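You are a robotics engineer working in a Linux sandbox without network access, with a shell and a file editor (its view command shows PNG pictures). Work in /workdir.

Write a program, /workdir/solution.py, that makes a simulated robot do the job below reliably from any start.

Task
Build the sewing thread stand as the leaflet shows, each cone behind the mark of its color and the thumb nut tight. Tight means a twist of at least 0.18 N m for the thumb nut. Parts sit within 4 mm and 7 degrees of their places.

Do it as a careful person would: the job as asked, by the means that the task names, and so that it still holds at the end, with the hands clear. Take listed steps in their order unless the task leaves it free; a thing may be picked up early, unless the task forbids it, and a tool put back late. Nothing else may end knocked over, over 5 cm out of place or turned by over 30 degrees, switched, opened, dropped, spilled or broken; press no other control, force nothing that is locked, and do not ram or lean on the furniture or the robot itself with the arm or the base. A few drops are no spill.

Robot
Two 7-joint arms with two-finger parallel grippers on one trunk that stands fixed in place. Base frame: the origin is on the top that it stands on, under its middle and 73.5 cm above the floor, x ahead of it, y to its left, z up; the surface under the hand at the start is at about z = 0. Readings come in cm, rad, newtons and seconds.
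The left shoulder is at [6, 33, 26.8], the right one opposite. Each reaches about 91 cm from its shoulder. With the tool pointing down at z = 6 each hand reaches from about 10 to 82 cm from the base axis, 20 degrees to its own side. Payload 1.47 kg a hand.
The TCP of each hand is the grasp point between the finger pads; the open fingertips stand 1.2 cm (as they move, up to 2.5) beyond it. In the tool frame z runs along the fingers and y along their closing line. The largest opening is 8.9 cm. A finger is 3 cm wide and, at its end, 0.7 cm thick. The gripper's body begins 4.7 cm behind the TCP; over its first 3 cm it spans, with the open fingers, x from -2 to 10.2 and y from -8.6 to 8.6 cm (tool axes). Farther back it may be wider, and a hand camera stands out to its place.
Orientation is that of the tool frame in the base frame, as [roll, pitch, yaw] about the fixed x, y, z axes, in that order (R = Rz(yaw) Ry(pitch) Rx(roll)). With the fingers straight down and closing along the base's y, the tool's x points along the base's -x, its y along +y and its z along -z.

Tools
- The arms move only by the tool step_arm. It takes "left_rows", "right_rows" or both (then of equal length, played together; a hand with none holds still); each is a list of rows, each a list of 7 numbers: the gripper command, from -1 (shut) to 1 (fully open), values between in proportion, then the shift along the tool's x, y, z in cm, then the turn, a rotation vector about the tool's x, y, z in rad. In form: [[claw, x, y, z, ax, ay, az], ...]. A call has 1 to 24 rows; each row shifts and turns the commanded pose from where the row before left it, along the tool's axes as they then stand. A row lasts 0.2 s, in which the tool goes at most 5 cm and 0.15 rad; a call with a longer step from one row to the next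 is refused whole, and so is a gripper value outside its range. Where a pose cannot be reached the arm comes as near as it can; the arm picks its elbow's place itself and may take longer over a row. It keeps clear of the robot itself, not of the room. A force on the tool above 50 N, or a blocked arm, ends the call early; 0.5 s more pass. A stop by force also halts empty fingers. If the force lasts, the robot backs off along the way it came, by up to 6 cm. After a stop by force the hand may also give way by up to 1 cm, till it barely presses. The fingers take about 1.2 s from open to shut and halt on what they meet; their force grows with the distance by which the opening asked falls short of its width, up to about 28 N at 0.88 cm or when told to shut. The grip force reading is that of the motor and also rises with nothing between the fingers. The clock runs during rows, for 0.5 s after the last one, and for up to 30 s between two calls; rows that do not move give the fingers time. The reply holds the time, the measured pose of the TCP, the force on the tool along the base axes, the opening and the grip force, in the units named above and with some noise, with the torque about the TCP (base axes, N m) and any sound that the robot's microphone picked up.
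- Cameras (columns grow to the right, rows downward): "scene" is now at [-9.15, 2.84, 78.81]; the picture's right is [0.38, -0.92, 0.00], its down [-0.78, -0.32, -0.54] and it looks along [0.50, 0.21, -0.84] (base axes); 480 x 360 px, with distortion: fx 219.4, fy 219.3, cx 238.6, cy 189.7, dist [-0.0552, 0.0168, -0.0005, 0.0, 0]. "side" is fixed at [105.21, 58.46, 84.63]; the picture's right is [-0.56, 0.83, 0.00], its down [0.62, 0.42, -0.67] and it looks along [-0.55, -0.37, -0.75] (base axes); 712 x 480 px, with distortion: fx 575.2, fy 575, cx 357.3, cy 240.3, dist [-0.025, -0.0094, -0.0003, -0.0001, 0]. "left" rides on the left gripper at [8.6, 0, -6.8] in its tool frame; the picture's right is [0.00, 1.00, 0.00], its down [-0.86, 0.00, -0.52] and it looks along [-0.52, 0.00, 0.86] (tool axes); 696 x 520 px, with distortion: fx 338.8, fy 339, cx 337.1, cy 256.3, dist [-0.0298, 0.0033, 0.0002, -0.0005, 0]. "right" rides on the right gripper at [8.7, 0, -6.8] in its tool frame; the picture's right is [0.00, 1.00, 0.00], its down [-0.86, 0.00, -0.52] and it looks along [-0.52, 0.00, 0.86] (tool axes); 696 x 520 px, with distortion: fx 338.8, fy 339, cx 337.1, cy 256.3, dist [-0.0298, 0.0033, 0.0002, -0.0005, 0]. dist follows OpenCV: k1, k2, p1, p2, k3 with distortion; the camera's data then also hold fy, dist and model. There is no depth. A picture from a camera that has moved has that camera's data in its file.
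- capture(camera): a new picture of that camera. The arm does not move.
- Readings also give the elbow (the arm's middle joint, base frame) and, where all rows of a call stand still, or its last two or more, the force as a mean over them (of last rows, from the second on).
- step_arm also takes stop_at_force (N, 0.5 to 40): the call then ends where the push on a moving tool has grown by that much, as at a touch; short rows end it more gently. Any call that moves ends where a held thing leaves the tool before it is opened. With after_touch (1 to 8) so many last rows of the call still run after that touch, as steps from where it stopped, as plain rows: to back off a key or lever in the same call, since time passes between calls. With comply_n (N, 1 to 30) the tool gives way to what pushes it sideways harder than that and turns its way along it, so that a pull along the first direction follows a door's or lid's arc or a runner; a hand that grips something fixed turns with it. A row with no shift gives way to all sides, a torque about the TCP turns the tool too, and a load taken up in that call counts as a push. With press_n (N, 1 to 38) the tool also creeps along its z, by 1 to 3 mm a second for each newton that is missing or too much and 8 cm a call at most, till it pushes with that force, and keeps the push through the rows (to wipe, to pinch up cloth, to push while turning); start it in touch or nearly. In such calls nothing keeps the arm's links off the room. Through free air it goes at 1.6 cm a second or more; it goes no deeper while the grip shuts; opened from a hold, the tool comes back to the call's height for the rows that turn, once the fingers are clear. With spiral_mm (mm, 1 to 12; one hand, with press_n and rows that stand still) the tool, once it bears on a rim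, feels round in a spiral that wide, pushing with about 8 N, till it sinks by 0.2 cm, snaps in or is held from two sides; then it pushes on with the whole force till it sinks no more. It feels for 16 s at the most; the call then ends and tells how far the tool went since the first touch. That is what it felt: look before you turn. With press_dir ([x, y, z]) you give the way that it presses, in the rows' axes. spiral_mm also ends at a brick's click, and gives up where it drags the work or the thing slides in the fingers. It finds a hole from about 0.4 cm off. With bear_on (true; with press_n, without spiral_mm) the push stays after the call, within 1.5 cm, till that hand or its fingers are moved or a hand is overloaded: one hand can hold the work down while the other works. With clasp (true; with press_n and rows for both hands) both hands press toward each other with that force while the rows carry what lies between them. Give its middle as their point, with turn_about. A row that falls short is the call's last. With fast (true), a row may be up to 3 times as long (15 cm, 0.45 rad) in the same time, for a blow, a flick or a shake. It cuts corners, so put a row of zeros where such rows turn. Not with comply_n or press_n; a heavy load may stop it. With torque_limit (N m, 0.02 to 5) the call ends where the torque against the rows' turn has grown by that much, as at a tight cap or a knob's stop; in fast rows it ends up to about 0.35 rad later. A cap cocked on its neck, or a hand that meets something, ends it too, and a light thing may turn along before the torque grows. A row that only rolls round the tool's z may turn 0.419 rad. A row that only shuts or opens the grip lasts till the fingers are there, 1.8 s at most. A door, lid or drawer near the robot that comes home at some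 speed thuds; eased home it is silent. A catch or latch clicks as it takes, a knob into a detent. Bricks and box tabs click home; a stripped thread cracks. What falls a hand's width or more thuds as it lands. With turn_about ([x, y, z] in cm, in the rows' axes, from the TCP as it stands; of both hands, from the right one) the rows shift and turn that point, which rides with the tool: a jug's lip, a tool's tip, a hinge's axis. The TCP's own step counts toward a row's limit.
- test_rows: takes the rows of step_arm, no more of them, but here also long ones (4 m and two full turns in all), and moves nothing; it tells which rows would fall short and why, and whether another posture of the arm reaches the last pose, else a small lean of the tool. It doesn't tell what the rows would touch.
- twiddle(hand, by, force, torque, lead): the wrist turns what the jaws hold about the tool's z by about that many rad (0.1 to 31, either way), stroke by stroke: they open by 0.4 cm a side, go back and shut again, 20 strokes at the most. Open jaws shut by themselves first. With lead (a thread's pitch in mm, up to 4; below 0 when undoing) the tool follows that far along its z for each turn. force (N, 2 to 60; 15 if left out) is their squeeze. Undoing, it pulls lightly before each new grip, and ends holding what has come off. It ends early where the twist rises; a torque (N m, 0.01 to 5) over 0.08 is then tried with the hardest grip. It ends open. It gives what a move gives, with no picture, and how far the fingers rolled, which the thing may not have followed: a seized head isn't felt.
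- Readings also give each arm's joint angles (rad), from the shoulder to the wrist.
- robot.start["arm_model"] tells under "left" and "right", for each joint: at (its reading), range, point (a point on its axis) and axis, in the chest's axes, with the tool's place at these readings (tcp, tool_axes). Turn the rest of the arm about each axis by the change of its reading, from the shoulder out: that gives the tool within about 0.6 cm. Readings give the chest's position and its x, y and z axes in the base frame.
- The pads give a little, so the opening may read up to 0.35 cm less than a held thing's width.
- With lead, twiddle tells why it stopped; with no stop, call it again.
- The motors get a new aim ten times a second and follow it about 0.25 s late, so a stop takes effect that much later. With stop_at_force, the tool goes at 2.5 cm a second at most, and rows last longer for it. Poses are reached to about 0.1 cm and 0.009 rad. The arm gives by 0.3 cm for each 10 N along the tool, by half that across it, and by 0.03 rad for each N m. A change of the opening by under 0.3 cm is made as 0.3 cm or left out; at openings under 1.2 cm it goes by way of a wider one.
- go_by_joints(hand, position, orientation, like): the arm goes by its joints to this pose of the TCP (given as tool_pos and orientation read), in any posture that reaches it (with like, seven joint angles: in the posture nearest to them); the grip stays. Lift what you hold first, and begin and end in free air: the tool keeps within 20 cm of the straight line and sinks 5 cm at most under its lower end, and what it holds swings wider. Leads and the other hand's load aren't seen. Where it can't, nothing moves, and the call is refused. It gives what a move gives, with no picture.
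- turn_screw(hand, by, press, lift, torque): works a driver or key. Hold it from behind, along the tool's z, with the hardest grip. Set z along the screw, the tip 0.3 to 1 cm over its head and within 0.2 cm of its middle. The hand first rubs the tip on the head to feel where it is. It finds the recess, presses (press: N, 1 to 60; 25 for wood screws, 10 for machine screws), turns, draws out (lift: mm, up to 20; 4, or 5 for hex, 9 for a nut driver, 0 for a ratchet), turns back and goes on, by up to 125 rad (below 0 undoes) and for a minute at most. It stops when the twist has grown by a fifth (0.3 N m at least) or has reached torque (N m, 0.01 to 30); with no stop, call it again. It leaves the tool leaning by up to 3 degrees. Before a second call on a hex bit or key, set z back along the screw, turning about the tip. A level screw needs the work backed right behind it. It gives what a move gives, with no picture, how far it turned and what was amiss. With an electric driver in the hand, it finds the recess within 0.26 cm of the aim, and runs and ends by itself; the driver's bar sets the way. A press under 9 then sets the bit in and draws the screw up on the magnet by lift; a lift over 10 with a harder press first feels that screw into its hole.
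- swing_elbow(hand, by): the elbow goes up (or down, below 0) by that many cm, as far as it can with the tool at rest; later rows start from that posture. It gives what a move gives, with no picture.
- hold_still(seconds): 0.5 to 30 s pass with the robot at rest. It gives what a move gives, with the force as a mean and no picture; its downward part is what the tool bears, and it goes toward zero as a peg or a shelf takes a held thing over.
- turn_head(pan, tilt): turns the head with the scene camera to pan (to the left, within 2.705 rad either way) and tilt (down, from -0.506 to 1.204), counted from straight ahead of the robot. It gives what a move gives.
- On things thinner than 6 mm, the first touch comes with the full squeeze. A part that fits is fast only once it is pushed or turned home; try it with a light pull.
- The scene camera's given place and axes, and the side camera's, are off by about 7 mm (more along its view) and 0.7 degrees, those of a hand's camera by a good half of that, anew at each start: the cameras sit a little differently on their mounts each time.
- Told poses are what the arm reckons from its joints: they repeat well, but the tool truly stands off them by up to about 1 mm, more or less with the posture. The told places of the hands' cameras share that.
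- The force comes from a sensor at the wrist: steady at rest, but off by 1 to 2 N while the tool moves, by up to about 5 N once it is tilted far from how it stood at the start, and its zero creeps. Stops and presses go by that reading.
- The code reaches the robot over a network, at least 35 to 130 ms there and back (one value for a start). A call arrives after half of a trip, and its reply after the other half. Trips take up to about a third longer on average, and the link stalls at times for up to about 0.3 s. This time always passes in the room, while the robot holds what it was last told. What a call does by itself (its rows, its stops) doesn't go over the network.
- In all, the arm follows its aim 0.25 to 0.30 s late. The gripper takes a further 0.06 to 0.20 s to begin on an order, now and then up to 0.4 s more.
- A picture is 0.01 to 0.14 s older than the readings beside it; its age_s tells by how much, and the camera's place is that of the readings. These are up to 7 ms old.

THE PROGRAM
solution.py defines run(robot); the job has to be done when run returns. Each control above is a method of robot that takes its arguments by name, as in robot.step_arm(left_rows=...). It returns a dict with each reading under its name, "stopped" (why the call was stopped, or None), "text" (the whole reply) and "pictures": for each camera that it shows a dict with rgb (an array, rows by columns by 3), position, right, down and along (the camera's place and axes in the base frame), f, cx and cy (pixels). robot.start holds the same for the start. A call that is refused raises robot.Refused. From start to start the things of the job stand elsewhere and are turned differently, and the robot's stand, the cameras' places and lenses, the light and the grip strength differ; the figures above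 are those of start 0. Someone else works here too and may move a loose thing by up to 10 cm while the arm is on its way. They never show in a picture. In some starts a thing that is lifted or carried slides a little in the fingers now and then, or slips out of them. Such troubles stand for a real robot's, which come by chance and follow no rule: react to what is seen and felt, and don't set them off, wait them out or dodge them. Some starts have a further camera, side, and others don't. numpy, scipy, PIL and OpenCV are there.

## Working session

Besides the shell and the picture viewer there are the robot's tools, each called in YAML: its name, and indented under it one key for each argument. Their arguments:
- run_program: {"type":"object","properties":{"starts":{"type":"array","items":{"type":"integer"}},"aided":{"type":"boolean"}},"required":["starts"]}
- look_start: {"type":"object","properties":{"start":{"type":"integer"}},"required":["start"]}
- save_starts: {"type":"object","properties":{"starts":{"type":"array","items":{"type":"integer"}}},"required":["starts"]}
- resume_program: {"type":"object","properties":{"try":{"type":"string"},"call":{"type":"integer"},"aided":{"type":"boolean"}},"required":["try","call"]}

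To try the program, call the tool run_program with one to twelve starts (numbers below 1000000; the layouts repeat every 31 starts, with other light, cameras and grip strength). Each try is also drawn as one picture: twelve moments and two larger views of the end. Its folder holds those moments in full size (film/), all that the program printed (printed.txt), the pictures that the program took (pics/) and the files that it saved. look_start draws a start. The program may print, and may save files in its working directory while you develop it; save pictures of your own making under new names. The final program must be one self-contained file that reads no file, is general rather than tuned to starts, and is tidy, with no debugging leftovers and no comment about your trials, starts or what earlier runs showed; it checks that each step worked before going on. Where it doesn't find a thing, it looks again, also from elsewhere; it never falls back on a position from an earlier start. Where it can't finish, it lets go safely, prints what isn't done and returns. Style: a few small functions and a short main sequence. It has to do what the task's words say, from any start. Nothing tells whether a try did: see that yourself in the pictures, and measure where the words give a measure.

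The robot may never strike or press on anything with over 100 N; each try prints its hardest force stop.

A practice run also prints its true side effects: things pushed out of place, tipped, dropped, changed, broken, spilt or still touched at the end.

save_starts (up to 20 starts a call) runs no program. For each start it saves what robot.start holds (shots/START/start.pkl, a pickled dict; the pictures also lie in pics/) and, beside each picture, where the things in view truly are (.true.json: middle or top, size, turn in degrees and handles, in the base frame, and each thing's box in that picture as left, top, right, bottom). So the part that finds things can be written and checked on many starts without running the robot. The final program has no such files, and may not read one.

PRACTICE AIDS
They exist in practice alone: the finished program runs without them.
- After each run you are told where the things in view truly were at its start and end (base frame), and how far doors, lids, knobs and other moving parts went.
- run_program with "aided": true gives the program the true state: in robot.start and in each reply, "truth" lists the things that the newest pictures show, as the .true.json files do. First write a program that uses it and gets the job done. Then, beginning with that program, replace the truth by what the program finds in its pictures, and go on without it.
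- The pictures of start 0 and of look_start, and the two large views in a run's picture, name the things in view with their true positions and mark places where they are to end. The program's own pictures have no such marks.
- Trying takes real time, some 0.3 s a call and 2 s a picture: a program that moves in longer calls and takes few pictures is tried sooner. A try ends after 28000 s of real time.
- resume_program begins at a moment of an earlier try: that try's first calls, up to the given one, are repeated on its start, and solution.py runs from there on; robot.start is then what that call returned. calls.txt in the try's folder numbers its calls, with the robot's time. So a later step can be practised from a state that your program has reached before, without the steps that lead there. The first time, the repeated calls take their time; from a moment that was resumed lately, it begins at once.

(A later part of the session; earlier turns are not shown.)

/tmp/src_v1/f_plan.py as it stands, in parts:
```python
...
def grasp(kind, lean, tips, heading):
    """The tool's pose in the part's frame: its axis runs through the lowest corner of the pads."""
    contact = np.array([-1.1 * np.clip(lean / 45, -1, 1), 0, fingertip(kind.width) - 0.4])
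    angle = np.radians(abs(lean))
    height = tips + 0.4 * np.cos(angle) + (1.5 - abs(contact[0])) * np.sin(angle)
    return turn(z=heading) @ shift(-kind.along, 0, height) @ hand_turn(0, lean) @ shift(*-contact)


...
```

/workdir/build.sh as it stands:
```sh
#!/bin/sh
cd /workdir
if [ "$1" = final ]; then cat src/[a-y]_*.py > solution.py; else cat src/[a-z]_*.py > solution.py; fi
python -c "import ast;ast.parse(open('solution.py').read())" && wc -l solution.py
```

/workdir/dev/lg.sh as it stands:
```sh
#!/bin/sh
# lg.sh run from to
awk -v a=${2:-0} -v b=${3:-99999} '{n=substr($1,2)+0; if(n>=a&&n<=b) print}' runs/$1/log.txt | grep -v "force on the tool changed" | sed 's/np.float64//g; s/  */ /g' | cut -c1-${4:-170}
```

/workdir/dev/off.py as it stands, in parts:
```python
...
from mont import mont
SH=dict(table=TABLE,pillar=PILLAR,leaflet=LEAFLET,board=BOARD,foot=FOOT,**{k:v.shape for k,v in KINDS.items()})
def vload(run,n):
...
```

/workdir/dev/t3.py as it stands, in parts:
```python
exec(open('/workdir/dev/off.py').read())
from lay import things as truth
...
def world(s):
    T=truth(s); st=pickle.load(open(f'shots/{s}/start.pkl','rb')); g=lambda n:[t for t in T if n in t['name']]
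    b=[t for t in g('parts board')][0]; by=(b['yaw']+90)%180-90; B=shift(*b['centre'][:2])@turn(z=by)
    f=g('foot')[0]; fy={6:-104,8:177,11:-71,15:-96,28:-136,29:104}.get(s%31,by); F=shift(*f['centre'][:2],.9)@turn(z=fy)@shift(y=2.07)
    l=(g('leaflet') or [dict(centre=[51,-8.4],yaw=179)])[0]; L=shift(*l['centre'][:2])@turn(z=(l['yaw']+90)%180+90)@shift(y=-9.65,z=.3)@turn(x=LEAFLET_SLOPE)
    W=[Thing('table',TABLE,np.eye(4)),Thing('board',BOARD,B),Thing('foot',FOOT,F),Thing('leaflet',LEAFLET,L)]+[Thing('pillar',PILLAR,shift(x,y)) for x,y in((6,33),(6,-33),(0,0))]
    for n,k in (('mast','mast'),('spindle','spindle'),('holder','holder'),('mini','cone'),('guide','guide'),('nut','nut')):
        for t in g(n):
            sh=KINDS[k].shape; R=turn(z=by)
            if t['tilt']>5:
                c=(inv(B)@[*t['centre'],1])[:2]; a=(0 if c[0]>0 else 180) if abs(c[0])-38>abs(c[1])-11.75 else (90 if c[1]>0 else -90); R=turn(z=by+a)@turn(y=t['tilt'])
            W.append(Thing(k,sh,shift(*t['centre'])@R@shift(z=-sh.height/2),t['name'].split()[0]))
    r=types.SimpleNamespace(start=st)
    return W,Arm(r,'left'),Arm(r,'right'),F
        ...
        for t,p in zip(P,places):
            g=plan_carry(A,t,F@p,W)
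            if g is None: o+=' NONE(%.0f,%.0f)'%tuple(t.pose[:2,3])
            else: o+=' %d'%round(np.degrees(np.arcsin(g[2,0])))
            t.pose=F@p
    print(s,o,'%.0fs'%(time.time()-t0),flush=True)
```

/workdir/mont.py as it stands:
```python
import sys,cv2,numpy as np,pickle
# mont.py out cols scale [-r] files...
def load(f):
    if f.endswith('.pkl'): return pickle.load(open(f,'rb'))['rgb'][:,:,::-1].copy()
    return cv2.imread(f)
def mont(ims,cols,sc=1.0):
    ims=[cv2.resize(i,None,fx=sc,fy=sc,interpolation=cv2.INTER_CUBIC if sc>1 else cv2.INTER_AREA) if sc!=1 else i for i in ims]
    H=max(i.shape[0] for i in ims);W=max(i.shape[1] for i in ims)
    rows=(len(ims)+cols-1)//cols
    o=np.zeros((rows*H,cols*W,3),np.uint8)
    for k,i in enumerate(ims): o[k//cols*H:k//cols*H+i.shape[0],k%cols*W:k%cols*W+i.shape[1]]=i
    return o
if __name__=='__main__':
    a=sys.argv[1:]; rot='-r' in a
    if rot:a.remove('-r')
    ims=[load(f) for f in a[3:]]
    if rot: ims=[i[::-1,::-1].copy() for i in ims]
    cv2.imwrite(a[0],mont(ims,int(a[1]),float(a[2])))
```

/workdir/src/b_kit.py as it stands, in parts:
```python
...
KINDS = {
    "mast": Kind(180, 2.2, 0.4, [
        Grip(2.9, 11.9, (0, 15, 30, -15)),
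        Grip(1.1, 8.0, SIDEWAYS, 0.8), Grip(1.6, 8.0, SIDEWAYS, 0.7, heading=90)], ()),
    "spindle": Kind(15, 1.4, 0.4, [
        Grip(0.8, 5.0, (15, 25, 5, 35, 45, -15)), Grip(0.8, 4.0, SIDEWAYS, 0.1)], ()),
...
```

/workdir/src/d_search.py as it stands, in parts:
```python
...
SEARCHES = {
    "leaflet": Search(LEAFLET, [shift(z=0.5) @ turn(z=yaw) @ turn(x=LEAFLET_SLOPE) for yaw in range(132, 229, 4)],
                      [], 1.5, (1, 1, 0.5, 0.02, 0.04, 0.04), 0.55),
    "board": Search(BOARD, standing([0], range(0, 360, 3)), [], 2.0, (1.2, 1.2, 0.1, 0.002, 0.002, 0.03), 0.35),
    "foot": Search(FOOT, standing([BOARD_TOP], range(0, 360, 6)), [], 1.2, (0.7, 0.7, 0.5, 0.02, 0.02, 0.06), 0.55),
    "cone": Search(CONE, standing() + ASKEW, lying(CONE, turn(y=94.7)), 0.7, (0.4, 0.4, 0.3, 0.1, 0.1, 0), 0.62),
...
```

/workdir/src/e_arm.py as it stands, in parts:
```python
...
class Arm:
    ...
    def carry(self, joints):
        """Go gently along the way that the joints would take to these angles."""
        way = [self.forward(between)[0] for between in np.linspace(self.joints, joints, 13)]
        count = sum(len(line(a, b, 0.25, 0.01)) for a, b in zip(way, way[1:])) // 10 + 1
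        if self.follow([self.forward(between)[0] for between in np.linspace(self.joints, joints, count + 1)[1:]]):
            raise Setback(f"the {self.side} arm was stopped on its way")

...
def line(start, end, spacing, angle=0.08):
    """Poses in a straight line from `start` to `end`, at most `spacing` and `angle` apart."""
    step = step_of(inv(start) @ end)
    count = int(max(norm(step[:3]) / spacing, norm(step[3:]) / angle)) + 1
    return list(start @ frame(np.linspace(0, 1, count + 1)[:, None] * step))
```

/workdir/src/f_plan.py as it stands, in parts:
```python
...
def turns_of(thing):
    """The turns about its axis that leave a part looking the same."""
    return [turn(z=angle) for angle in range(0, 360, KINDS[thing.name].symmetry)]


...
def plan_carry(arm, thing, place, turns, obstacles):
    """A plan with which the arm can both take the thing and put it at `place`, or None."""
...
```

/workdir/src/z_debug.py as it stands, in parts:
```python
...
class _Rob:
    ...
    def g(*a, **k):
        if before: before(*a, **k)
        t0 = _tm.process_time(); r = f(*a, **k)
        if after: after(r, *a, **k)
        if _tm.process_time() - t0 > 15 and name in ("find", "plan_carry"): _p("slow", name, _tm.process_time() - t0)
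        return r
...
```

```bash
cd /workdir && python - <<'E'
def sub(f,a,b):
    s=open(f).read(); assert a in s,(f,a); open(f,'w').write(s.replace(a,b))
sub('src/e_arm.py','count = sum(len(line(a, b, 0.25, 0.01)) for a, b in zip(way, way[1:])) // 10 + 1','count = max(len(line(a, b, 0.25, 0.01)) for a, b in zip(way, way[1:])) + 1')
sub('src/e_arm.py','np.linspace(self.joints, joints, 13)]','np.linspace(self.joints, joints, 11)]')
sub('dev/t3.py','sh=KINDS[k].shape','sh=SH[k]')
sub('dev/off.py','**{k:v.shape for k,v in KINDS.items()}','**{k:SEARCHES[k].shape for k in KINDS}')
sub('dev/t3.py','g=plan_carry(A,t,F@p,W)','g=plan_carry(A,t,F@p,turns_of(t),W)')
sub('dev/t3.py',"np.arcsin(g[2,0])","np.arctan2(g.grasp[2,0],-g.grasp[2,2])")
sub('dev/t3.py','''            t.pose=F@p
''','''            t.pose=F@p
''')
E
export OMP_NUM_THREADS=1; python dev/t3.py '[0,4,6,11,16]' & python dev/t3.py '[8,15,20,28,29]'; wait; ./build.sh
```

```text
8  M 0 S 15 15 15 H 25 25 25 C 20 20 20 G 10 N -20 38s
0  M 0 S 15 15 15 H 35 25 45 C 20 20 20 G 10 N -20 41s
15  M 15 S 15 15 15 H 25 25 25 C 20 20 20 G 10 N -10 29s
4  M 0 S 15 15 15 H NONE(87,10) 25 25 C 20 20 20 G 10 N -20 30s
20  M 0 S 15 15 15 H 25 25 35 C 20 20 20 G 10 N -20 38s
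6  M 0 S 15 15 15 H 35 25 25 C 20 20 20 G 10 N -20 35s
28  M 0 S 15 15 15 H NONE(86,7) 25 25 C 20 20 20 G 10 N -10 33s
11  M 0 S 15 15 15 H NONE(85,8) 25 25 C 20 20 20 G 10 N -20 33s
29  M 0 S 15 15 15 H 25 25 25 C 30 20 20 G 10 N -20 33s
16  M 0 S 15 15 15 H 25 35 35 C 30 20 20 G 10 N -20 33s
1462 solution.py
```

run_program:
  starts: [7,0,4,6,16,20,11,15]
  aided: true

```text
start 7: the program ran to its end; ended at 967 s after 444 calls; force stops 0; side effects: none; picture: runs/013_start7/film.png
truly, at the start (base frame, cm): thread stand foot middle [50.0, 10.6, 2.7], turned -180.0 degrees; mast middle [67.0, 8.5, 8.7], turned -180.0 degrees; spindle middle [34.0, 19.0, 4.9], turned -180.0 degrees; cone holder middle [72.1, 31.8, 1.6], turned 144.0 degrees; red mini cone middle [24.5, 8.5, 4.5], turned -180.0 degrees; spindle middle [29.5, 19.0, 4.9], turned -180.0 degrees; cone holder middle [41.4, 24.8, 2.5], turned 61.0 degrees; yellow mini cone middle [74.0, 8.5, 4.5], turned -180.0 degrees; spindle middle [25.0, 19.0, 4.9], turned -180.0 degrees; cone holder middle [35.3, 32.4, 1.6], turned 45.0 degrees; blue mini cone middle [32.2, 8.5, 4.5], turned -180.0 degrees; guide arm middle [74.5, 23.5, 2.5], turned -180.0 degrees; thumb nut middle [18.0, 22.0, 1.7], turned -180.0 degrees; thread stand leaflet middle [51.5, -11.1, 13.3], turned -175.0 degrees; thread stand parts board middle [50.0, 16.0, 1.6], turned -180.0 degrees
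truly, at the end (base frame, cm): thread stand foot middle [50.0, 10.6, 2.7], turned -180.0 degrees; mast middle [50.0, 6.7, 10.1], turned 178.0 degrees; spindle middle [50.0, 12.8, 6.3], turned -164.0 degrees; cone holder middle [58.5, 12.7, 5.3], turned 99.0 degrees; red mini cone middle [58.5, 12.8, 7.8], turned -135.0 degrees; spindle middle [41.5, 12.7, 6.3], turned -165.0 degrees; cone holder middle [50.1, 12.8, 5.3], turned 46.0 degrees; yellow mini cone middle [50.1, 12.8, 7.8], turned 120.0 degrees; spindle middle [58.5, 12.7, 6.3], turned -16.0 degrees; cone holder middle [41.5, 12.7, 5.3], turned -167.0 degrees; blue mini cone middle [41.5, 12.7, 7.8], turned -165.0 degrees; guide arm middle [50.0, 6.7, 16.2], turned 178.0 degrees; thumb nut middle [50.0, 6.7, 17.4], turned -127.0 degrees; thread stand leaflet middle [51.5, -11.1, 13.3], turned -175.0 degrees; thread stand parts board middle [50.0, 16.0, 1.6], turned -180.0 degrees
[209] Setback: the holder is not between the fingers.
[444] The thread stand is built and its thumb nut is tight.

start 0: the program ran to its end; ended at 712 s after 375 calls; force stops 0; side effects: cs board is still touched; picture: runs/013_start0/film.png
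truly, at the start (base frame, cm): thread stand foot middle [50.0, 10.6, 2.7], turned -180.0 degrees; mast middle [67.0, 8.5, 8.7], turned -180.0 degrees; spindle middle [34.0, 19.0, 4.9], turned -180.0 degrees; cone holder middle [85.4, 6.7, 2.5], turned 123.0 degrees; red mini cone middle [22.9, 7.1, 4.5], turned 104.0 degrees; spindle middle [29.5, 19.0, 4.9], turned -180.0 degrees; cone holder middle [52.4, 32.2, 1.6], turned 78.0 degrees; yellow mini cone middle [74.0, 8.5, 4.5], turned -180.0 degrees; spindle middle [25.0, 19.0, 4.9], turned -180.0 degrees; cone holder middle [12.7, 23.9, 2.5], turned -177.0 degrees; blue mini cone middle [32.2, 8.5, 4.5], turned -180.0 degrees; guide arm middle [74.5, 23.5, 2.5], turned -180.0 degrees; thumb nut middle [18.0, 22.0, 1.7], turned -180.0 degrees; thread stand leaflet middle [53.1, -11.6, 13.3], turned -168.0 degrees; thread stand parts board middle [50.0, 16.0, 1.6], turned -180.0 degrees
truly, at the end (base frame, cm): thread stand foot middle [50.0, 10.6, 2.7], turned -180.0 degrees; mast middle [50.0, 6.7, 10.1], turned -180.0 degrees; spindle middle [50.0, 12.7, 6.3], turned -156.0 degrees; cone holder middle [41.4, 12.7, 5.3], turned -148.0 degrees; red mini cone middle [22.9, 7.1, 4.5], turned 104.0 degrees; spindle middle [41.5, 12.8, 6.3], turned -167.0 degrees; cone holder middle [50.1, 12.7, 5.3], turned 18.0 degrees; yellow mini cone middle [74.0, 8.5, 4.5], turned -180.0 degrees; spindle middle [58.5, 12.7, 6.3], turned 45.0 degrees; cone holder middle [44.7, 14.5, 3.9], turned -81.0 degrees; blue mini cone middle [32.2, 8.5, 4.5], turned -180.0 degrees; guide arm middle [74.5, 23.5, 2.5], turned -180.0 degrees; thumb nut middle [18.0, 22.0, 1.7], turned -180.0 degrees; thread stand parts board middle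 [50.0, 16.0, 1.6], turned -180.0 degrees; thread stand leaflet middle [53.1, -11.6, 13.3], turned -168.0 degrees
[223] Setback: the holder slipped out.
[277] Setback: the holder cannot be reached.
[306] Setback: the holder cannot be reached.
[334] Setback: the holder cannot be reached.
[372] Setback: the holder did not come up.
[373] Setback: the holder did not come up.
[374] Setback: the holder did not come up.
[375] Setback: the holder did not come up.
[375] The hand is not clear: no way to put the holder down.
[375] Not done: the holder is not fitted; the yellow cone is not fitted; the blue cone is not fitted; the red cone is not fitted; the guide is not fitted; the nut is not fitted; the stand is not known to be tight and whole.

start 4: the program ran to its end; ended at 1072 s after 524 calls; force stops 0; side effects: none; picture: runs/013_start4/film.png
truly, at the start (base frame, cm): thread stand foot middle [50.0, 10.6, 2.7], turned -180.0 degrees; mast middle [67.0, 8.5, 8.7], turned -180.0 degrees; spindle middle [34.0, 19.0, 4.9], turned -180.0 degrees; cone holder middle [86.6, 9.8, 2.5], turned -11.0 degrees; red mini cone middle [24.5, 8.5, 4.5], turned -180.0 degrees; spindle middle [29.5, 19.0, 4.9], turned -180.0 degrees; cone holder middle [70.6, 29.0, 2.2], turned 165.0 degrees; yellow mini cone middle [78.8, 10.1, 4.5], turned -39.0 degrees; spindle middle [25.0, 19.0, 4.9], turned -180.0 degrees; cone holder middle [36.6, 32.2, 1.6], turned -28.0 degrees; blue mini cone middle [32.2, 8.5, 4.5], turned -180.0 degrees; guide arm middle [74.5, 23.5, 2.5], turned -180.0 degrees; thumb nut middle [16.3, 16.9, 1.7], turned 162.0 degrees; thread stand leaflet middle [51.5, -10.7, 13.3], turned -174.0 degrees; thread stand parts board middle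 [50.0, 16.0, 1.6], turned -180.0 degrees
truly, at the end (base frame, cm): thread stand foot middle [50.0, 10.6, 2.7], turned -180.0 degrees; mast middle [50.0, 6.7, 10.1], turned 179.0 degrees; spindle middle [50.0, 12.7, 6.3], turned -166.0 degrees; cone holder middle [58.5, 12.7, 5.3], turned -73.0 degrees; red mini cone middle [58.5, 12.7, 7.8], turned -149.0 degrees; spindle middle [41.5, 12.7, 6.3], turned -165.0 degrees; cone holder middle [41.5, 12.7, 5.3], turned -105.0 degrees; yellow mini cone middle [50.1, 12.7, 7.8], turned -58.0 degrees; spindle middle [58.5, 12.7, 6.3], turned -15.0 degrees; cone holder middle [50.1, 12.7, 5.3], turned -44.0 degrees; blue mini cone middle [41.5, 12.7, 7.8], turned 0.0 degrees; guide arm middle [50.0, 6.7, 16.2], turned 177.0 degrees; thumb nut middle [50.0, 6.7, 17.4], turned -115.0 degrees; thread stand leaflet middle [51.5, -10.7, 13.3], turned -174.0 degrees; thread stand parts board middle [50.0, 16.0, 1.6], turned -180.0 degrees
[524] The thread stand is built and its thumb nut is tight.

start 6: the program ran to its end; ended at 918 s after 412 calls; force stops 0; side effects: none; picture: runs/013_start6/film.png
truly, at the start (base frame, cm): thread stand foot middle [48.9, 20.9, 2.6], turned 76.0 degrees; mast middle [67.0, 8.5, 8.7], turned -180.0 degrees; spindle middle [34.0, 19.0, 4.9], turned -180.0 degrees; cone holder middle [87.3, 14.9, 2.5], turned -60.0 degrees; red mini cone middle [24.5, 8.5, 4.5], turned -180.0 degrees; spindle middle [29.5, 19.0, 4.9], turned -180.0 degrees; cone holder middle [73.0, 32.8, 1.6], turned 111.0 degrees; yellow mini cone middle [76.8, 9.4, 4.5], turned 162.0 degrees; spindle middle [25.0, 19.0, 4.9], turned -180.0 degrees; cone holder middle [22.0, 29.6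, 2.1], turned -69.0 degrees; blue mini cone middle [32.2, 8.5, 4.5], turned -180.0 degrees; guide arm middle [74.5, 23.5, 2.5], turned -180.0 degrees; thumb nut middle [18.0, 22.0, 1.7], turned -180.0 degrees; cream pillowcase middle [56.5, -61.6, 14.8], its own corners [[74.9, -49.8, 14.5], [74.2, -49.9, 14.7], [74.3, -49.7, 14.9], [74.7, -50.5, 14.9]], 28% lying open; ironing board middle [66.1, -62.0, -29.6], turned -180.0 degrees; thread stand parts board middle [50.0, 16.0, 1.6], turned -180.0 degrees
truly, at the end (base frame, cm): thread stand foot middle [48.9, 20.9, 2.6], turned 76.0 degrees; mast middle [45.2, 21.9, 9.9], turned -106.0 degrees; spindle middle [51.0, 20.4, 6.2], turned -74.0 degrees; cone holder middle [49.0, 12.1, 5.3], turned -14.0 degrees; red mini cone middle [49.0, 12.1, 7.8], turned 31.0 degrees; spindle middle [53.0, 28.7, 6.1], turned -13.0 degrees; cone holder middle [51.0, 20.5, 5.2], turned -62.0 degrees; yellow mini cone middle [51.1, 20.5, 7.6], turned -46.0 degrees; spindle middle [49.0, 12.2, 6.3], turned 45.0 degrees; cone holder middle [53.0, 28.7, 5.1], turned 50.0 degrees; blue mini cone middle [53.0, 28.7, 7.5], turned 2.0 degrees; guide arm middle [45.2, 22.0, 16.1], turned 73.0 degrees; thumb nut middle [45.2, 22.0, 17.3], turned 158.0 degrees; thread stand leaflet middle [51.1, -8.4, 13.3], turned 179.0 degrees; thread stand parts board middle [50.0, 16.0, 1.6], turned -180.0 degrees
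[412] The thread stand is built and its thumb nut is tight.

start 16: the program ran to its end; ended at 902 s after 410 calls; force stops 0; side effects: none; picture: runs/013_start16/film.png
truly, at the start (base frame, cm): thread stand foot middle [50.0, 10.5, 2.7], turned -180.0 degrees; mast middle [67.0, 8.5, 8.7], turned -180.0 degrees; spindle middle [34.0, 19.0, 4.9], turned -180.0 degrees; cone holder middle [58.1, 33.2, 1.6], turned 25.0 degrees; red mini cone middle [24.5, 8.5, 4.5], turned -180.0 degrees; spindle middle [29.5, 19.0, 4.9], turned -180.0 degrees; cone holder middle [79.8, -2.9, 1.6], turned 95.0 degrees; yellow mini cone middle [84.7, 8.7, 4.5], turned -84.0 degrees; spindle middle [25.0, 19.0, 4.9], turned -180.0 degrees; cone holder middle [18.0, 32.3, 1.6], turned -115.0 degrees; blue mini cone middle [31.4, 9.7, 4.5], turned 37.0 degrees; guide arm middle [74.5, 23.5, 2.5], turned -180.0 degrees; thumb nut middle [19.6, 18.9, 1.7], turned -72.0 degrees; thread stand leaflet middle [48.2, -11.6, 13.3], turned 175.0 degrees; thread stand parts board middle [50.0, 16.0, 1.6], turned -180.0 degrees
truly, at the end (base frame, cm): thread stand foot middle [50.0, 10.5, 2.7], turned 180.0 degrees; mast middle [50.0, 6.7, 10.1], turned -180.0 degrees; spindle middle [50.0, 12.7, 6.3], turned -15.0 degrees; cone holder middle [50.0, 12.8, 5.3], turned -19.0 degrees; red mini cone middle [58.6, 12.6, 7.8], turned -150.0 degrees; spindle middle [41.5, 12.7, 6.3], turned 149.0 degrees; cone holder middle [58.6, 12.6, 5.3], turned 34.0 degrees; yellow mini cone middle [50.0, 12.8, 7.8], turned -159.0 degrees; spindle middle [58.5, 12.7, 6.3], turned 44.0 degrees; cone holder middle [41.4, 12.7, 5.3], turned 80.0 degrees; blue mini cone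 middle [41.4, 12.7, 7.8], turned 7.0 degrees; guide arm middle [50.0, 6.7, 16.2], turned 178.0 degrees; thumb nut middle [50.0, 6.7, 17.4], turned -162.0 degrees; thread stand leaflet middle [48.2, -11.6, 13.3], turned 175.0 degrees; thread stand parts board middle [50.0, 16.0, 1.6], turned 180.0 degrees
[410] The thread stand is built and its thumb nut is tight.

start 20: the program ran to its end; ended at 751 s after 358 calls; force stops 0; side effects: none; picture: runs/013_start20/film.png
truly, at the start (base frame, cm): thread stand foot middle [50.0, 10.5, 2.7], turned -180.0 degrees; mast middle [67.0, 8.5, 8.7], turned -180.0 degrees; spindle middle [34.0, 19.0, 4.9], turned -180.0 degrees; cone holder middle [60.4, 33.3, 1.6], turned 67.0 degrees; red mini cone middle [24.5, 8.5, 4.5], turned -180.0 degrees; spindle middle [29.5, 19.0, 4.9], turned -180.0 degrees; cone holder middle [77.7, -5.2, 1.6], turned -96.0 degrees; yellow mini cone middle [74.0, 8.5, 4.5], turned -180.0 degrees; spindle middle [25.0, 19.0, 4.9], turned -180.0 degrees; cone holder middle [18.2, 27.2, 2.5], turned 7.0 degrees; blue mini cone middle [32.2, 8.5, 4.5], turned -180.0 degrees; guide arm middle [74.5, 23.5, 2.5], turned -180.0 degrees; thumb nut middle [18.0, 22.0, 1.7], turned -180.0 degrees; thread stand leaflet middle [47.5, -11.2, 13.3], turned -180.0 degrees; thread stand parts board middle [50.0, 16.0, 1.6], turned -180.0 degrees
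truly, at the end (base frame, cm): thread stand foot middle [50.0, 10.5, 2.7], turned -180.0 degrees; mast middle [50.0, 6.7, 10.1], turned -180.0 degrees; spindle middle [50.0, 12.7, 6.3], turned -165.0 degrees; cone holder middle [60.4, 33.3, 1.6], turned 67.0 degrees; red mini cone middle [24.5, 8.5, 4.5], turned -180.0 degrees; spindle middle [41.7, 12.6, 6.3], turned -164.0 degrees; cone holder middle [77.7, -5.2, 1.6], turned -96.0 degrees; yellow mini cone middle [74.0, 8.5, 4.5], turned -180.0 degrees; spindle middle [34.2, 10.1, 2.0], turned -126.0 degrees; cone holder middle [18.2, 27.2, 2.5], turned 7.0 degrees; blue mini cone middle [32.1, 8.4, 4.5], turned 180.0 degrees; guide arm middle [74.5, 23.5, 2.5], turned -180.0 degrees; thumb nut middle [18.0, 22.0, 1.7], turned -180.0 degrees; thread stand parts board middle [50.0, 16.0, 1.6], turned -180.0 degrees; thread stand leaflet middle [47.5, -11.2, 13.3], turned -180.0 degrees
[150] Setback: the spindle slipped out.
[188] Setback: the fingers did not close on the spindle.
[217] Setback: the spindle cannot be reached.
[245] Setback: the spindle cannot be reached.
[273] Setback: the spindle cannot be reached.
[301] Setback: the spindle cannot be reached.
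[329] Setback: the spindle cannot be reached.
[357] Setback: the spindle cannot be reached.
[358] Not done: the spindle is not fitted; the holder is not fitted; the holder is not fitted; the holder is not fitted; the yellow cone is not fitted; the blue cone is not fitted; the red cone is not fitted; the guide is not fitted; the nut is not fitted; the stand is not known to be tight and whole.

start 11: the program ran to its end; ended at 1230 s after 530 calls; force stops 0; side effects: none; picture: runs/013_start11/film.png
truly, at the start (base frame, cm): thread stand foot middle [50.6, 20.5, 2.6], turned 109.0 degrees; mast middle [68.0, 7.5, 8.7], turned 179.0 degrees; spindle middle [35.2, 18.7, 4.9], turned 179.0 degrees; cone holder middle [85.1, 7.5, 2.5], turned -39.0 degrees; red mini cone middle [25.5, 8.4, 4.5], turned 179.0 degrees; spindle middle [30.7, 18.8, 4.9], turned 179.0 degrees; cone holder middle [70.0, 32.6, 1.6], turned 160.0 degrees; yellow mini cone middle [76.0, 5.5, 4.5], turned -167.0 degrees; spindle middle [26.2, 18.9, 4.9], turned 179.0 degrees; cone holder middle [28.6, 28.3, 2.3], turned -153.0 degrees; blue mini cone middle [35.0, 7.4, 4.5], turned 92.0 degrees; guide arm middle [75.8, 22.3, 2.5], turned 179.0 degrees; thumb nut middle [19.3, 22.0, 1.7], turned 179.0 degrees; thread stand leaflet middle [47.2, -11.5, 13.3], turned 175.0 degrees; thread stand parts board middle [51.1, 15.3, 1.6], turned 179.0 degrees
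truly, at the end (base frame, cm): thread stand foot middle [50.5, 20.5, 2.6], turned 109.0 degrees; mast middle [46.8, 19.3, 10.0], turned -73.0 degrees; spindle middle [52.5, 21.2, 6.2], turned 167.0 degrees; cone holder middle [55.2, 13.3, 5.3], turned 9.0 degrees; red mini cone middle [55.2, 13.4, 7.7], turned 33.0 degrees; spindle middle [49.7, 29.3, 6.1], turned -121.0 degrees; cone holder middle [52.5, 21.1, 5.2], turned 120.0 degrees; yellow mini cone middle [52.5, 21.2, 7.6], turned -162.0 degrees; spindle middle [55.3, 13.3, 6.3], turned 12.0 degrees; cone holder middle [49.7, 29.3, 5.1], turned -25.0 degrees; blue mini cone middle [49.8, 29.3, 7.5], turned -84.0 degrees; guide arm middle [46.8, 19.5, 16.1], turned 106.0 degrees; thumb nut middle [46.8, 19.4, 17.3], turned 128.0 degrees; thread stand parts board middle [51.0, 15.3, 1.6], turned 179.0 degrees; thread stand leaflet middle [47.2, -11.5, 13.3], turned 175.0 degrees
[34] Setback: the mast cannot be reached.
[119] Setback: the spindle is not between the fingers.
[427] Setback: the guide slipped out.
[530] The thread stand is built and its thumb nut is tight.

start 15: the program ran to its end; ended at 34 s after 25 calls; force stops 0; side effects: none; picture: runs/013_start15/film.png
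truly, at the start (base frame, cm): thread stand foot middle [52.7, 19.1, 2.6], turned 84.0 degrees; mast middle [71.9, 8.0, 8.7], turned -180.0 degrees; spindle middle [38.9, 18.3, 4.9], turned -180.0 degrees; cone holder middle [66.9, 33.0, 1.6], turned 29.0 degrees; red mini cone middle [29.4, 7.8, 4.5], turned -180.0 degrees; spindle middle [34.4, 18.3, 4.9], turned -180.0 degrees; cone holder middle [69.2, 16.1, 2.5], turned -33.0 degrees; yellow mini cone middle [78.9, 8.0, 4.5], turned -180.0 degrees; spindle middle [29.9, 18.3, 4.9], turned -180.0 degrees; cone holder middle [35.1, 26.7, 2.5], turned -103.0 degrees; blue mini cone middle [37.1, 7.8, 4.5], turned -180.0 degrees; guide arm middle [79.4, 23.0, 2.5], turned -180.0 degrees; thumb nut middle [22.9, 21.3, 1.7], turned -180.0 degrees; thread stand leaflet middle [52.5, -7.8, 13.3], turned 180.0 degrees; thread stand parts board middle [54.9, 15.4, 1.6], turned -180.0 degrees
truly, at the end (base frame, cm): thread stand foot middle [52.7, 19.1, 2.6], turned 84.0 degrees; mast middle [71.9, 8.0, 8.7], turned -180.0 degrees; spindle middle [38.9, 18.3, 4.9], turned -180.0 degrees; cone holder middle [66.9, 33.0, 1.6], turned 29.0 degrees; red mini cone middle [29.4, 7.8, 4.5], turned -180.0 degrees; spindle middle [34.4, 18.3, 4.9], turned -180.0 degrees; cone holder middle [69.2, 16.1, 2.5], turned -33.0 degrees; yellow mini cone middle [78.9, 8.0, 4.5], turned -180.0 degrees; spindle middle [29.9, 18.3, 4.9], turned -180.0 degrees; cone holder middle [35.1, 26.7, 2.5], turned -103.0 degrees; blue mini cone middle [37.1, 7.8, 4.5], turned -180.0 degrees; guide arm middle [79.4, 23.0, 2.5], turned -180.0 degrees; thumb nut middle [22.9, 21.3, 1.7], turned -180.0 degrees
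[3] Setback: no place to look from.
[6] Setback: no place to look from.
[9] Setback: no place to look from.
[12] Setback: no place to look from.
[15] Setback: no place to look from.
[18] Setback: no place to look from.
[21] Setback: no place to look from.
[24] Setback: no place to look from.
[25] Not done: the stand is not known to be tight and whole.
```

```bash
cd /workdir; dev/lg.sh 013_start15 0 6; echo ---0; dev/lg.sh 013_start0 208 380 | grep -v "find [^h]\|foot v"; echo ---20; dev/lg.sh 013_start20 138 250 | grep -v "find [^s]\|foot v"; echo ---11; dev/lg.sh 013_start11 0 125 | grep -v "centre\|lower"
```

```text
[3 6s] PRINT Setback: no place to look from.
[6 10s] PRINT Setback: no place to look from.
---0
[213 358s] sight v37 holder True sup 1.00 moved [-0.36 -0.38 -0.11 -0.1 0.22 -0. ] err(mm) [-0. 0. 1.3] tilt 0.3/0
[216 364s] sight v38 holder True sup 0.83 moved [-0.04 -0.04 -0.1 -0.1 0.13 -0. ] err(mm) [-0. 0.1 1.2] tilt 0.1/0
[218 367s] taken gap 2.16
[218 367s] PUT holder [41.45 12.66 3.73]
[222 376s] grip v39 sup 0.55 moved [-7.68 -0.06 4.87 0.01 10.77 0. ] err(mm) [ 0.2 -0.3 24.8] tilt 11.5/2
[222 376s] sight v39 spindle True sup 0.81 moved [ 0.01 0.02 0. -0.2 0.07 -0. ] err(mm) [-0.5 -0.4 -0.3] tilt 0.2/0
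[223 376s] step_arm F [-0.6, -0.3, -1.4] gap 0.0 stopped in row 11 (left hand): the held thing left the tool; the commanded pose is now the measured one
[223 378s] PRINT Setback: the holder slipped out.
[252 417s] find holder 2 [([85.4, 6.7, 0.9], 0, (0.94)), ([33.8, 19.0, -0.2], 3, (0.84))]
[252 417s] TAKE left holder [85.39 6.66 0.87] tilt 0 lean 35 head -30
[257 454s] sight v49 holder True sup 0.81 moved [-0.41 0.14 0.06 0.06 -0.04 -0. ] err(mm) [-0.3 0. -0. ] tilt 0.3/0
[260 459s] sight v50 holder True sup 0.95 moved [ 0.12 0.08 0.57 0.11 -0.08 0. ] err(mm) [-0.2 0. 0.6] tilt 0.2/0
[262 462s] taken gap 2.48
[262 462s] PUT holder [41.42 12.68 3.73]
[268 476s] grip v51 sup 0.80 moved [ 0.05 -0.04 0.09 0.04 0.03 0.01] err(mm) [-0.3 -0.2 1.1] tilt 0.2/1
[268 476s] sight v51 spindle True sup 0.78 moved [ 0.15 -0.03 -0. 0.34 3.14 -0. ] err(mm) [-0.7 -0.2 -0.1] tilt 3.2/4
[269 479s] centre [-0.2 -0.05 -0.57] 1
[270 480s] centre [-0.07 0.37 0.15] 1
[271 483s] lower -0.36 F [0.5, 0.3, 0.0] gap 2.48
[273 489s] lower 0.05 F [0.7, 1.0, 0.7] gap 2.48
[277 496s] sight v52 holder True sup 0.77 moved [ 0.42 -0.18 0.19 -0.38 1.53 -0. ] err(mm) [-0.7 -0.3 1.4] tilt 1.5/0
[277 496s] PRINT Setback: the holder cannot be reached.
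[279 503s] swing off [0.01 0.02 0.03 0. 0. 0. ] [ 0.36 -0.01 -0.36 0. -0.01 0. 0.01]
[306 534s] find holder 1 [([24.8, 19.1, -0.2], 4, (0.84))]
[306 534s] PRINT Setback: the holder cannot be reached.
[334 600s] find holder 1 [([33.8, 19.0, -0.3], 4, (0.85))]
[334 600s] PRINT Setback: the holder cannot be reached.
[362 664s] find holder 1 [([33.8, 18.9, -0.2], 3, (0.83))]
[362 664s] TAKE left holder [33.81 18.94 -0.22] tilt 3 lean 25 head 15
[367 701s] sight v80 holder True sup 0.50 moved [-0.1 0.16 0.05 -0. -0.02 0. ] err(mm) [-76.2 62.8 -38.9] tilt 3.2/0
[370 706s] sight v81 holder True sup 0.61 moved [ 0.17 -0.3 0.18 0.06 0.05 -0. ] err(mm) [-75.9 62.5 -38.7] tilt 3.2/0
[372 709s] PRINT Setback: the holder did not come up.
[373 710s] PRINT Setback: the holder did not come up.
[374 711s] PRINT Setback: the holder did not come up.
[375 712s] PRINT Setback: the holder did not come up.
[375 712s] PUT holder [33.81 18.94 -0.22]
[375 712s] PRINT The hand is not clear: no way to put the holder down.
[375 712s] PRINT Not done: the holder is not fitted; the yellow cone is not fitted; the blue cone is not fitted; the red cone is not fitted; the guide is not fitted; the 
[375 712s] END cpu 327
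---20
[143 252s] sight v28 spindle True sup 0.62 moved [-0.71 -0.6 -0.02 -0.64 -0.2 -0. ] err(mm) [ 1.3 0.4 -1.1] tilt 1.5/0
[146 258s] sight v29 spindle True sup 0.88 moved [-0.19 -0.21 0.05 -0.27 -0.13 0. ] err(mm) [ 1.5 0.5 -1.1] tilt 1.3/0
[148 261s] taken gap 0.8
[148 261s] PUT spindle [58.56 12.75 2.29]
[150 265s] step_arm F [-0.1, 0.1, 0.1] gap 0.0 heard: thud|stopped in row 8 (left hand): the held thing left the tool; the commanded pose is now the measured one
[150 267s] PRINT Setback: the spindle slipped out.
[178 306s] find spindle 1 [([43.4, 26.6, 1.2], 90, (0.77))]
[178 306s] TAKE left spindle [43.45 26.65 1.23] tilt 90 lean 70 head 0
[183 342s] sight v39 spindle True sup 0.47 moved [ 0.82 0.88 0.13 -0.1 -0. -0. ] err(mm) [-25.8 140.5 -51.6] tilt 90.1/0
[186 348s] sight v40 spindle True sup 0.42 moved [ 0.66 -0.19 0.13 0.16 0.08 0. ] err(mm) [-25.7 140.2 -52.3] tilt 90.1/0
[188 351s] PRINT Setback: the fingers did not close on the spindle.
[217 390s] find spindle 1 [([43.5, 26.8, 0.9], 91, (0.76))]
[217 390s] PRINT Setback: the spindle cannot be reached.
[245 455s] find spindle 1 [([43.5, 26.8, 0.9], 91, (0.72))]
[245 455s] PRINT Setback: the spindle cannot be reached.
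---11
[30 39s] find foot 1 [([52.7, 21.2, -0.1], 1, (0.97))]
[30 39s] calib [8.869, 0.102, -7.534, -0.42, -0.427, 1.53] err(mm) [ 0.2 0.2 -0.8] tilt 0.9/1 [0.97 0.91 0.14 0.93 0.92 0.88 0.91 0.94 0.96]
[30 39s] find leaflet 1 [([69.0, 38.4, -0.0], 63, (1.0))]
[30 39s] find board 1 [([51.1, 15.3, -0.2], 0, (0.61))]
[30 39s] foot v1 True sup 0.94 moved [-0.04 0.03 -0.04 -0.01 0.04 -0.01] err(mm) [ 0.3 0.2 -0.8] tilt 0.9/1
[30 39s] find cone 3 [([35.0, 7.3, 0.8], 0, (0.92)), ([25.4, 8.3, 0.8], 0, (0.9)), ([76.0, 5.4, 0.9], 1, (0.84))]
[30 39s] find guide 1 [([75.8, 22.3, 2.0], 0, (0.59))]
[30 39s] find mast 1 [([68.1, 7.6, 0.9], 1, (0.52))]
[30 39s] find holder 3 [([85.0, 7.5, 0.9], 0, (0.96)), ([28.5, 27.7, 0.7], 23, (0.94))]
[30 39s] slow find 48.16875241100001
[30 39s] find nut 1 [([19.3, 22.0, 0.8], 2, (0.97))]
[30 39s] find spindle 3 [([26.1, 18.9, 0.9], 1, (0.73)), ([30.5, 18.8, 0.8], 1, (0.72)), ([35.1, 18.6, 0.8], 0, (0.69))]
[34 74s] calib [8.864, 0.135, -7.56, -0.419, -0.427, 1.531] err(mm) [ 0.2 0.2 -0.5] tilt 0.9/1 [0.97 0.91 0.14 0.93 0.92 0.88 0.91 0.94 0.96 0.97]
[34 74s] PRINT Setback: the mast cannot be reached.
[61 114s] find leaflet 1 [([48.0, -1.8, 0.5], 60, (0.99))]
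[61 114s] find board 1 [([51.1, 15.3, -0.2], 0, (0.63))]
[61 114s] foot v11 True sup 0.93 moved [ 0.14 0.14 0.46 -0.01 0.02 -0.04] err(mm) [ 0.4 0.1 -0.1] tilt 0.9/1
[61 114s] find cone 3 [([35.0, 7.3, 0.8], 0, (0.94)), ([25.4, 8.4, 0.8], 0, (0.9)), ([75.9, 5.5, 0.9], 0, (0.82))]
[61 114s] find guide 1 [([75.7, 22.3, 2.1], 0, (0.97))]
[61 114s] find mast 1 [([67.9, 7.5, 0.8], 0, (0.71))]
[61 114s] find holder 3 [([85.0, 7.5, 0.9], 1, (0.95)), ([28.6, 27.7, 0.8], 24, (0.94)), ([70.0, 32.5, 0.1], 0, (0.89))]
[61 114s] find nut 1 [([19.3, 22.0, 0.8], 3, (0.98))]
[61 114s] find spindle 3 [([30.4, 18.8, 0.9], 2, (0.71)), ([35.1, 18.7, 0.9], 1, (0.67)), ([31.3, 18.6, 0.9], 4, (0.67))]
[61 114s] TAKE left mast [67.92 7.47 0.83] tilt 0 lean 0 head -2
[65 149s] sight v18 mast True sup 0.83 moved [-0.34 -0.79 0.16 -0.42 -0.07 0.54] err(mm) [-1. -0.7 -1.5] tilt 0.3/0
[68 156s] sight v19 mast True sup 0.82 moved [-0.45 0.53 -0.06 0.23 -0.08 0.31] err(mm) [-1.6 -0.5 -1.6] tilt 0.0/0
[70 160s] taken gap 2.88
[70 160s] PUT mast [46.92 19.22 2.21]
[75 169s] grip v20 sup 0.72 moved [ 0.28 -0.08 0.06 0.07 -0.21 0.01] err(mm) [ 0.6 -0.8 -1. ] tilt 0.7/1
[75 169s] foot v20 True sup 0.96 moved [ 0.06 0.21 -0.08 -0.01 0.03 0.03] err(mm) [ 0.6 0.1 -0.1] tilt 0.8/1
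[87 189s] sight v21 mast True sup 0.76 moved [-0.08 0.5 0.19 0.35 0.18 0.32] err(mm) [ 0.3 -0.8 -1.2] tilt 0.9/1
[87 189s] TAKE left spindle [35.14 18.69 0.87] tilt 1 lean 15 head -120
[92 200s] sight v22 spindle True sup 0.85 moved [-0.21 0.63 -0.08 0.68 -0.03 -0. ] err(mm) [-0.1 -0.2 -0.8] tilt 0.2/0
[95 206s] sight v23 spindle True sup 0.88 moved [-0.18 -0.38 -0.07 -0.1 -0.04 0. ] err(mm) [-0.2 0.1 -0.9] tilt 0.1/0
[97 209s] taken gap 0.8
[97 209s] PUT spindle [52.62 21.18 2.18]
[102 218s] grip v24 sup 0.72 moved [-0.23 0. 0.01 0. 0.16 -0. ] err(mm) [-0. 0.3 -1.2] tilt 0.6/1
[102 218s] foot v24 True sup 0.89 moved [-0.39 -0.23 -0.17 0.01 -0.04 -0.1 ] err(mm) [ 0.2 0.4 -0.3] tilt 0.9/1
[110 234s] sight v25 spindle True sup 0.75 moved [ 0.05 0.15 -0.04 -0.02 0.48 0. ] err(mm) [-0.2 -0.3 -1. ] tilt 0.9/1
[110 234s] TAKE left spindle [31.28 18.58 0.91] tilt 4 lean 15 head 76
[116 248s] sight v26 spindle True sup 0.47 moved [ 0.61 2.11 -0.03 -0.24 0.16 -0. ] err(mm) [ 1.3 -0. -0.5] tilt 4.1/0
[119 254s] sight v27 spindle False sup 0.19 moved [ 0. 0. 0. 0. -0. 0.] err(mm) [ 1.3 -0. -0.5] tilt 4.1/0
[119 254s] PRINT Setback: the spindle is not between the fingers.
```

```bash
cd /workdir && echo ---7; dev/lg.sh 013_start7 195 212; grep -h "carry off\|swing off\|swing failed" runs/013_*/log.txt | sed 's/  */ /g' | cut -c1-150 | head -20; echo; for s in 7 4 6 16 11; do dev/lg.sh 013_start$s | awk '/PUT/{printf " %s",substr($4,1,1)} /lower/{printf " %s",$4} END{print ""}'; done; dev/lg.sh 013_start7 380 450 | grep -v centre
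```

```text
---7
[196 339s] lower 0.04 F [-3.1, 1.2, 7.5] gap 2.48
[200 346s] sight v35 holder True sup 0.75 moved [ 0.17 -0.45 0.21 0.06 -0.65 0. ] err(mm) [ 0.2 -0.1 0.7] tilt 1.1/0
[200 346s] TAKE left holder [35.24 32.45 -0.01] tilt 0 lean 25 head -105
[206 357s] sight v36 holder True sup 0.85 moved [ 0.28 0.34 -0.12 0.89 0.19 0. ] err(mm) [-0.5 0.1 0.1] tilt 0.6/0
[209 363s] sight v37 holder False sup 0.00 moved [0. 0. 0. 0. 0. 0.] err(mm) [78.5 -8.9 0.1] tilt 0.6/0
[209 363s] PRINT Setback: the holder is not between the fingers.
[166 281s] carry off [ 0.07 0.06 -0.11 -0. 0. 0. ] [ 0.65 0.06 -0.7 -0.01 0.22 0.05 -0.15]
[167 283s] carry off [ 0.05 0. -0.02 -0. 0. 0. ] [ 0.6 0.07 -0.64 -0.02 0.28 0.08 -0.18]
[279 503s] swing off [0.01 0.02 0.03 0. 0. 0. ] [ 0.36 -0.01 -0.36 0. -0.01 0. 0.01]
[189 400s] carry off [-0.15 0.04 0.02 0. -0. 0. ] [-0.37 0.02 0.41 -0.01 -0.14 0.04 0.09]
[190 402s] carry off [ 0.01 -0.01 -0.03 -0. 0.01 -0. ] [-0.39 0.04 0.44 -0.02 -0.18 0.06 0.12]
[259 546s] swing off [-0.04 0.05 0.01 0. -0. -0. ] [ 0.36 0. -0.36 -0. 0.01 0. -0.01]
[377 790s] carry off [-0.04 0.04 0.04 -0. 0. -0. ] [ 0.58 -0.02 -0.57 0. -0.04 -0.02 0.04]
[378 792s] carry off [ 0.02 0.01 0.01 -0. 0. -0. ] [ 0.58 -0.01 -0.57 0. -0.03 -0.01 0.02]
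[393 820s] swing off [-0.06 0.02 -0.02 -0. 0. -0. ] [ 0.51 0. -0.5 -0. 0. -0. -0. ]
[162 288s] carry off [ 0.07 0.1 0.01 -0.01 -0. 0. ] [ 0.63 0.06 -0.68 -0.01 0.22 0.05 -0.15]
[163 290s] carry off [ 0.05 -0.1 -0.02 0. 0. 0. ] [ 0.58 0.06 -0.63 -0.02 0.28 0.08 -0.18]
[220 392s] carry off [-0.14 -0.11 0.13 0. 0. 0. ] [-1.85 -1.16 1.6 0.01 1.05 -0.09 -0.8 ]
[270 496s] carry off [ 0.01 0.03 -0.11 -0. 0. 0. ] [-0.48 -0.01 0.47 -0.01 0.05 0.02 -0.04]
[283 538s] carry off [-0.12 -0.04 0.05 0. 0. 0. ] [-0.41 0.02 0.43 0.01 -0.1 -0.05 0.07]
[342 646s] carry off [ 0.05 0.1 -0.12 0. -0.01 0. ] [ 0.46 0.01 -0.47 -0. 0.02 0.01 -0.01]
[343 648s] carry off [-0.02 -0.02 0.05 0. -0. -0.01] [ 0.46 0. -0.46 -0. 0.02 0.01 -0.02]
[123 231s] carry off [ 0.09 -0.03 0.08 -0. 0.01 0. ] [ 1.24 -0. -1.24 0. 0. -0. -0. ]
[124 233s] carry off [-0.03 -0.07 -0.13 -0. -0.01 -0. ] [ 1.08 0.16 -1.13 -0.02 0.28 0.1 -0.21]
[152 284s] carry off [-0.01 -0.04 0.04 0. 0. -0. ] [-0.89 -0.02 0.88 0. 0.03 -0.01 -0.03]
[153 286s] carry off [ 0.07 0.02 0.01 0. -0. 0.01] [-0.86 0.03 0.87 -0. -0.08 0.02 0.07]

 m -0.31 0.02 s -0.33 0.03 s -0.30 0.04 s -0.25 -0.04 h -0.36 0.04 h -0.40 -0.03 h -0.42 0.09 c -0.33 0.07 c -0.42 0.07 c -0.39 0.16 g -0.32 0.05 n -0.05 0.05
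 m -0.42 0.03 s -0.32 -0.01 s -0.32 0.02 s -0.37 -0.05 h -0.31 0.11 h -0.44 0.08 c 0.09 h -0.31 0.09 c -0.36 0.08 c -0.34 0.03 c -0.29 0.12 g -0.39 0.00 n 0.22 0.21 0.22 0.21 0.20 0.22 0.22 0.21 0.22 0.24 -0.22 -0.16
 m -0.30 -0.01 s -0.33 -0.04 s -0.37 0.00 s -0.36 0.03 h -0.37 0.08 h -0.36 0.00 h -0.32 -0.03 c -0.30 0.10 c -0.29 0.06 c -0.36 -0.00 g -0.36 0.05 n -0.08 0.01
 m 0.43 -0.39 0.03 s -0.29 -0.01 s -0.33 -0.02 s 0.17 0.10 -0.05 h -0.35 0.08 h -0.39 0.12 h -0.34 0.14 c -0.38 0.12 c -0.31 0.11 c -0.41 0.18 g -0.45 0.06 n -0.07 0.02
 m -0.32 -0.04 s -0.30 -0.02 s -0.34 0.04 s -0.29 0.23 h -0.34 0.08 h -0.29 -0.05 c 0.10 h -0.36 -0.20 c -0.30 0.08 c -0.36 0.01 c -0.30 -0.22 g g -0.33 0.13 n -0.02 0.08
[381 700s] sight v68 guide True sup 0.97 moved [ 0.21 -0.27 0.11 -0.03 0.32 0.05] err(mm) [0.1 0. 0.1] tilt 0.2/0
[383 702s] taken gap 2.2
[383 702s] PUT guide [50.03 6.64 15.77]
[387 710s] grip v69 sup 0.94 moved [-0.16 -0.25 0.11 -0. 0.05 -0.21] err(mm) [-0.2 -0.2 0.8] tilt 0.5/0
[387 710s] sight v69 mast True sup 0.87 moved [ 0.02 0.05 0. -0.11 -0.1 0.22] err(mm) [-0.1 -0.1 -1.3] tilt 0.2/0
[391 717s] lower -0.32 F [-0.4, 0.1, 0.0] gap 2.2
[392 719s] lower 0.05 F [-0.1, -0.1, 1.0] gap 2.2
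[396 726s] sight v70 guide True sup 0.97 moved [ 0.19 -0.11 -0.04 0.11 0.45 -0.09] err(mm) [ 0.7 -0.6 0.2] tilt 0.1/0
[396 726s] TAKE left nut [18.02 22.01 0.95] tilt 2 lean -20 head -45
[401 738s] sight v71 nut True sup 1.00 moved [ 1.2 -0.49 -0.18 -0.04 -0.04 -0. ] err(mm) [ 0.5 -1.1 0.4] tilt 1.5/0
[404 744s] sight v72 nut True sup 0.96 moved [-0.36 0.4 0.13 -0.01 -0.13 -0. ] err(mm) [ 0.5 -0.5 0.5] tilt 1.7/0
[406 747s] taken gap 2.72
[406 747s] PUT nut [50.07 6.64 17.32]
[410 756s] grip v73 sup 0.97 moved [-0.05 0.01 0.07 -0. -0.05 0. ] err(mm) [ 0.9 -0. 0.7] tilt 0.3/2
[410 756s] sight v73 guide True sup 0.92 moved [ 0.23 -0.01 0.09 0.03 0.08 0.17] err(mm) [ 0.9 -0.7 0.3] tilt 0.1/0
[415 764s] lower -0.05 F [-0.8, 0.9, 1.3] gap 2.68
[416 765s] lower 0.05 F [-0.8, 0.8, 1.2] gap 2.68
[420 772s] sight v74 nut True sup 0.96 moved [ 0.13 0.3 -0.2 -1.13 -0.38 -0. ] err(mm) [1.1 0.1 0.6] tilt 1.3/0
[424 778s] sight v75 nut True sup 0.96 moved [-1.29 0.28 -0.22 -0.21 -0.17 0. ] err(mm) [-0. -0.5 0.4] tilt 0.3/0
[427 784s] sight v76 nut True sup 0.87 moved [ 0.21 -0.91 0.18 0.17 0.05 -0. ] err(mm) [ 0.6 -1.2 0.6] tilt 0.2/0
[429 785s] twiddle F [0.1, 0.0, 0.5] gap 4.12 fingers rolled: 17.977|strokes: 7
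[430 850s] twiddle F [-0.2, -0.1, 0.4] gap 4.12 fingers rolled: 15.708|strokes: 6
[431 913s] twiddle F [-0.2, -0.1, 0.4] gap 4.16 fingers rolled: 4.136|strokes: 4|stopped: the twist at the wrist rose to the torque asked for
[435 955s] sight v77 nut True sup 0.92 moved [ 0.23 0.42 -5.69 -0.35 -0.2 -0. ] err(mm) [ 0.6 -0.6 1.9] tilt 0.5/0
[444 967s] foot v78 True sup 0.87 moved [ 0.04 0.31 0.19 0.01 0. -0.14] err(mm) [-0.4 -0. -0.3] tilt 0.1/0
[444 967s] PRINT The thread stand is built and its thumb nut is tight.
[444 967s] END cpu 189
```

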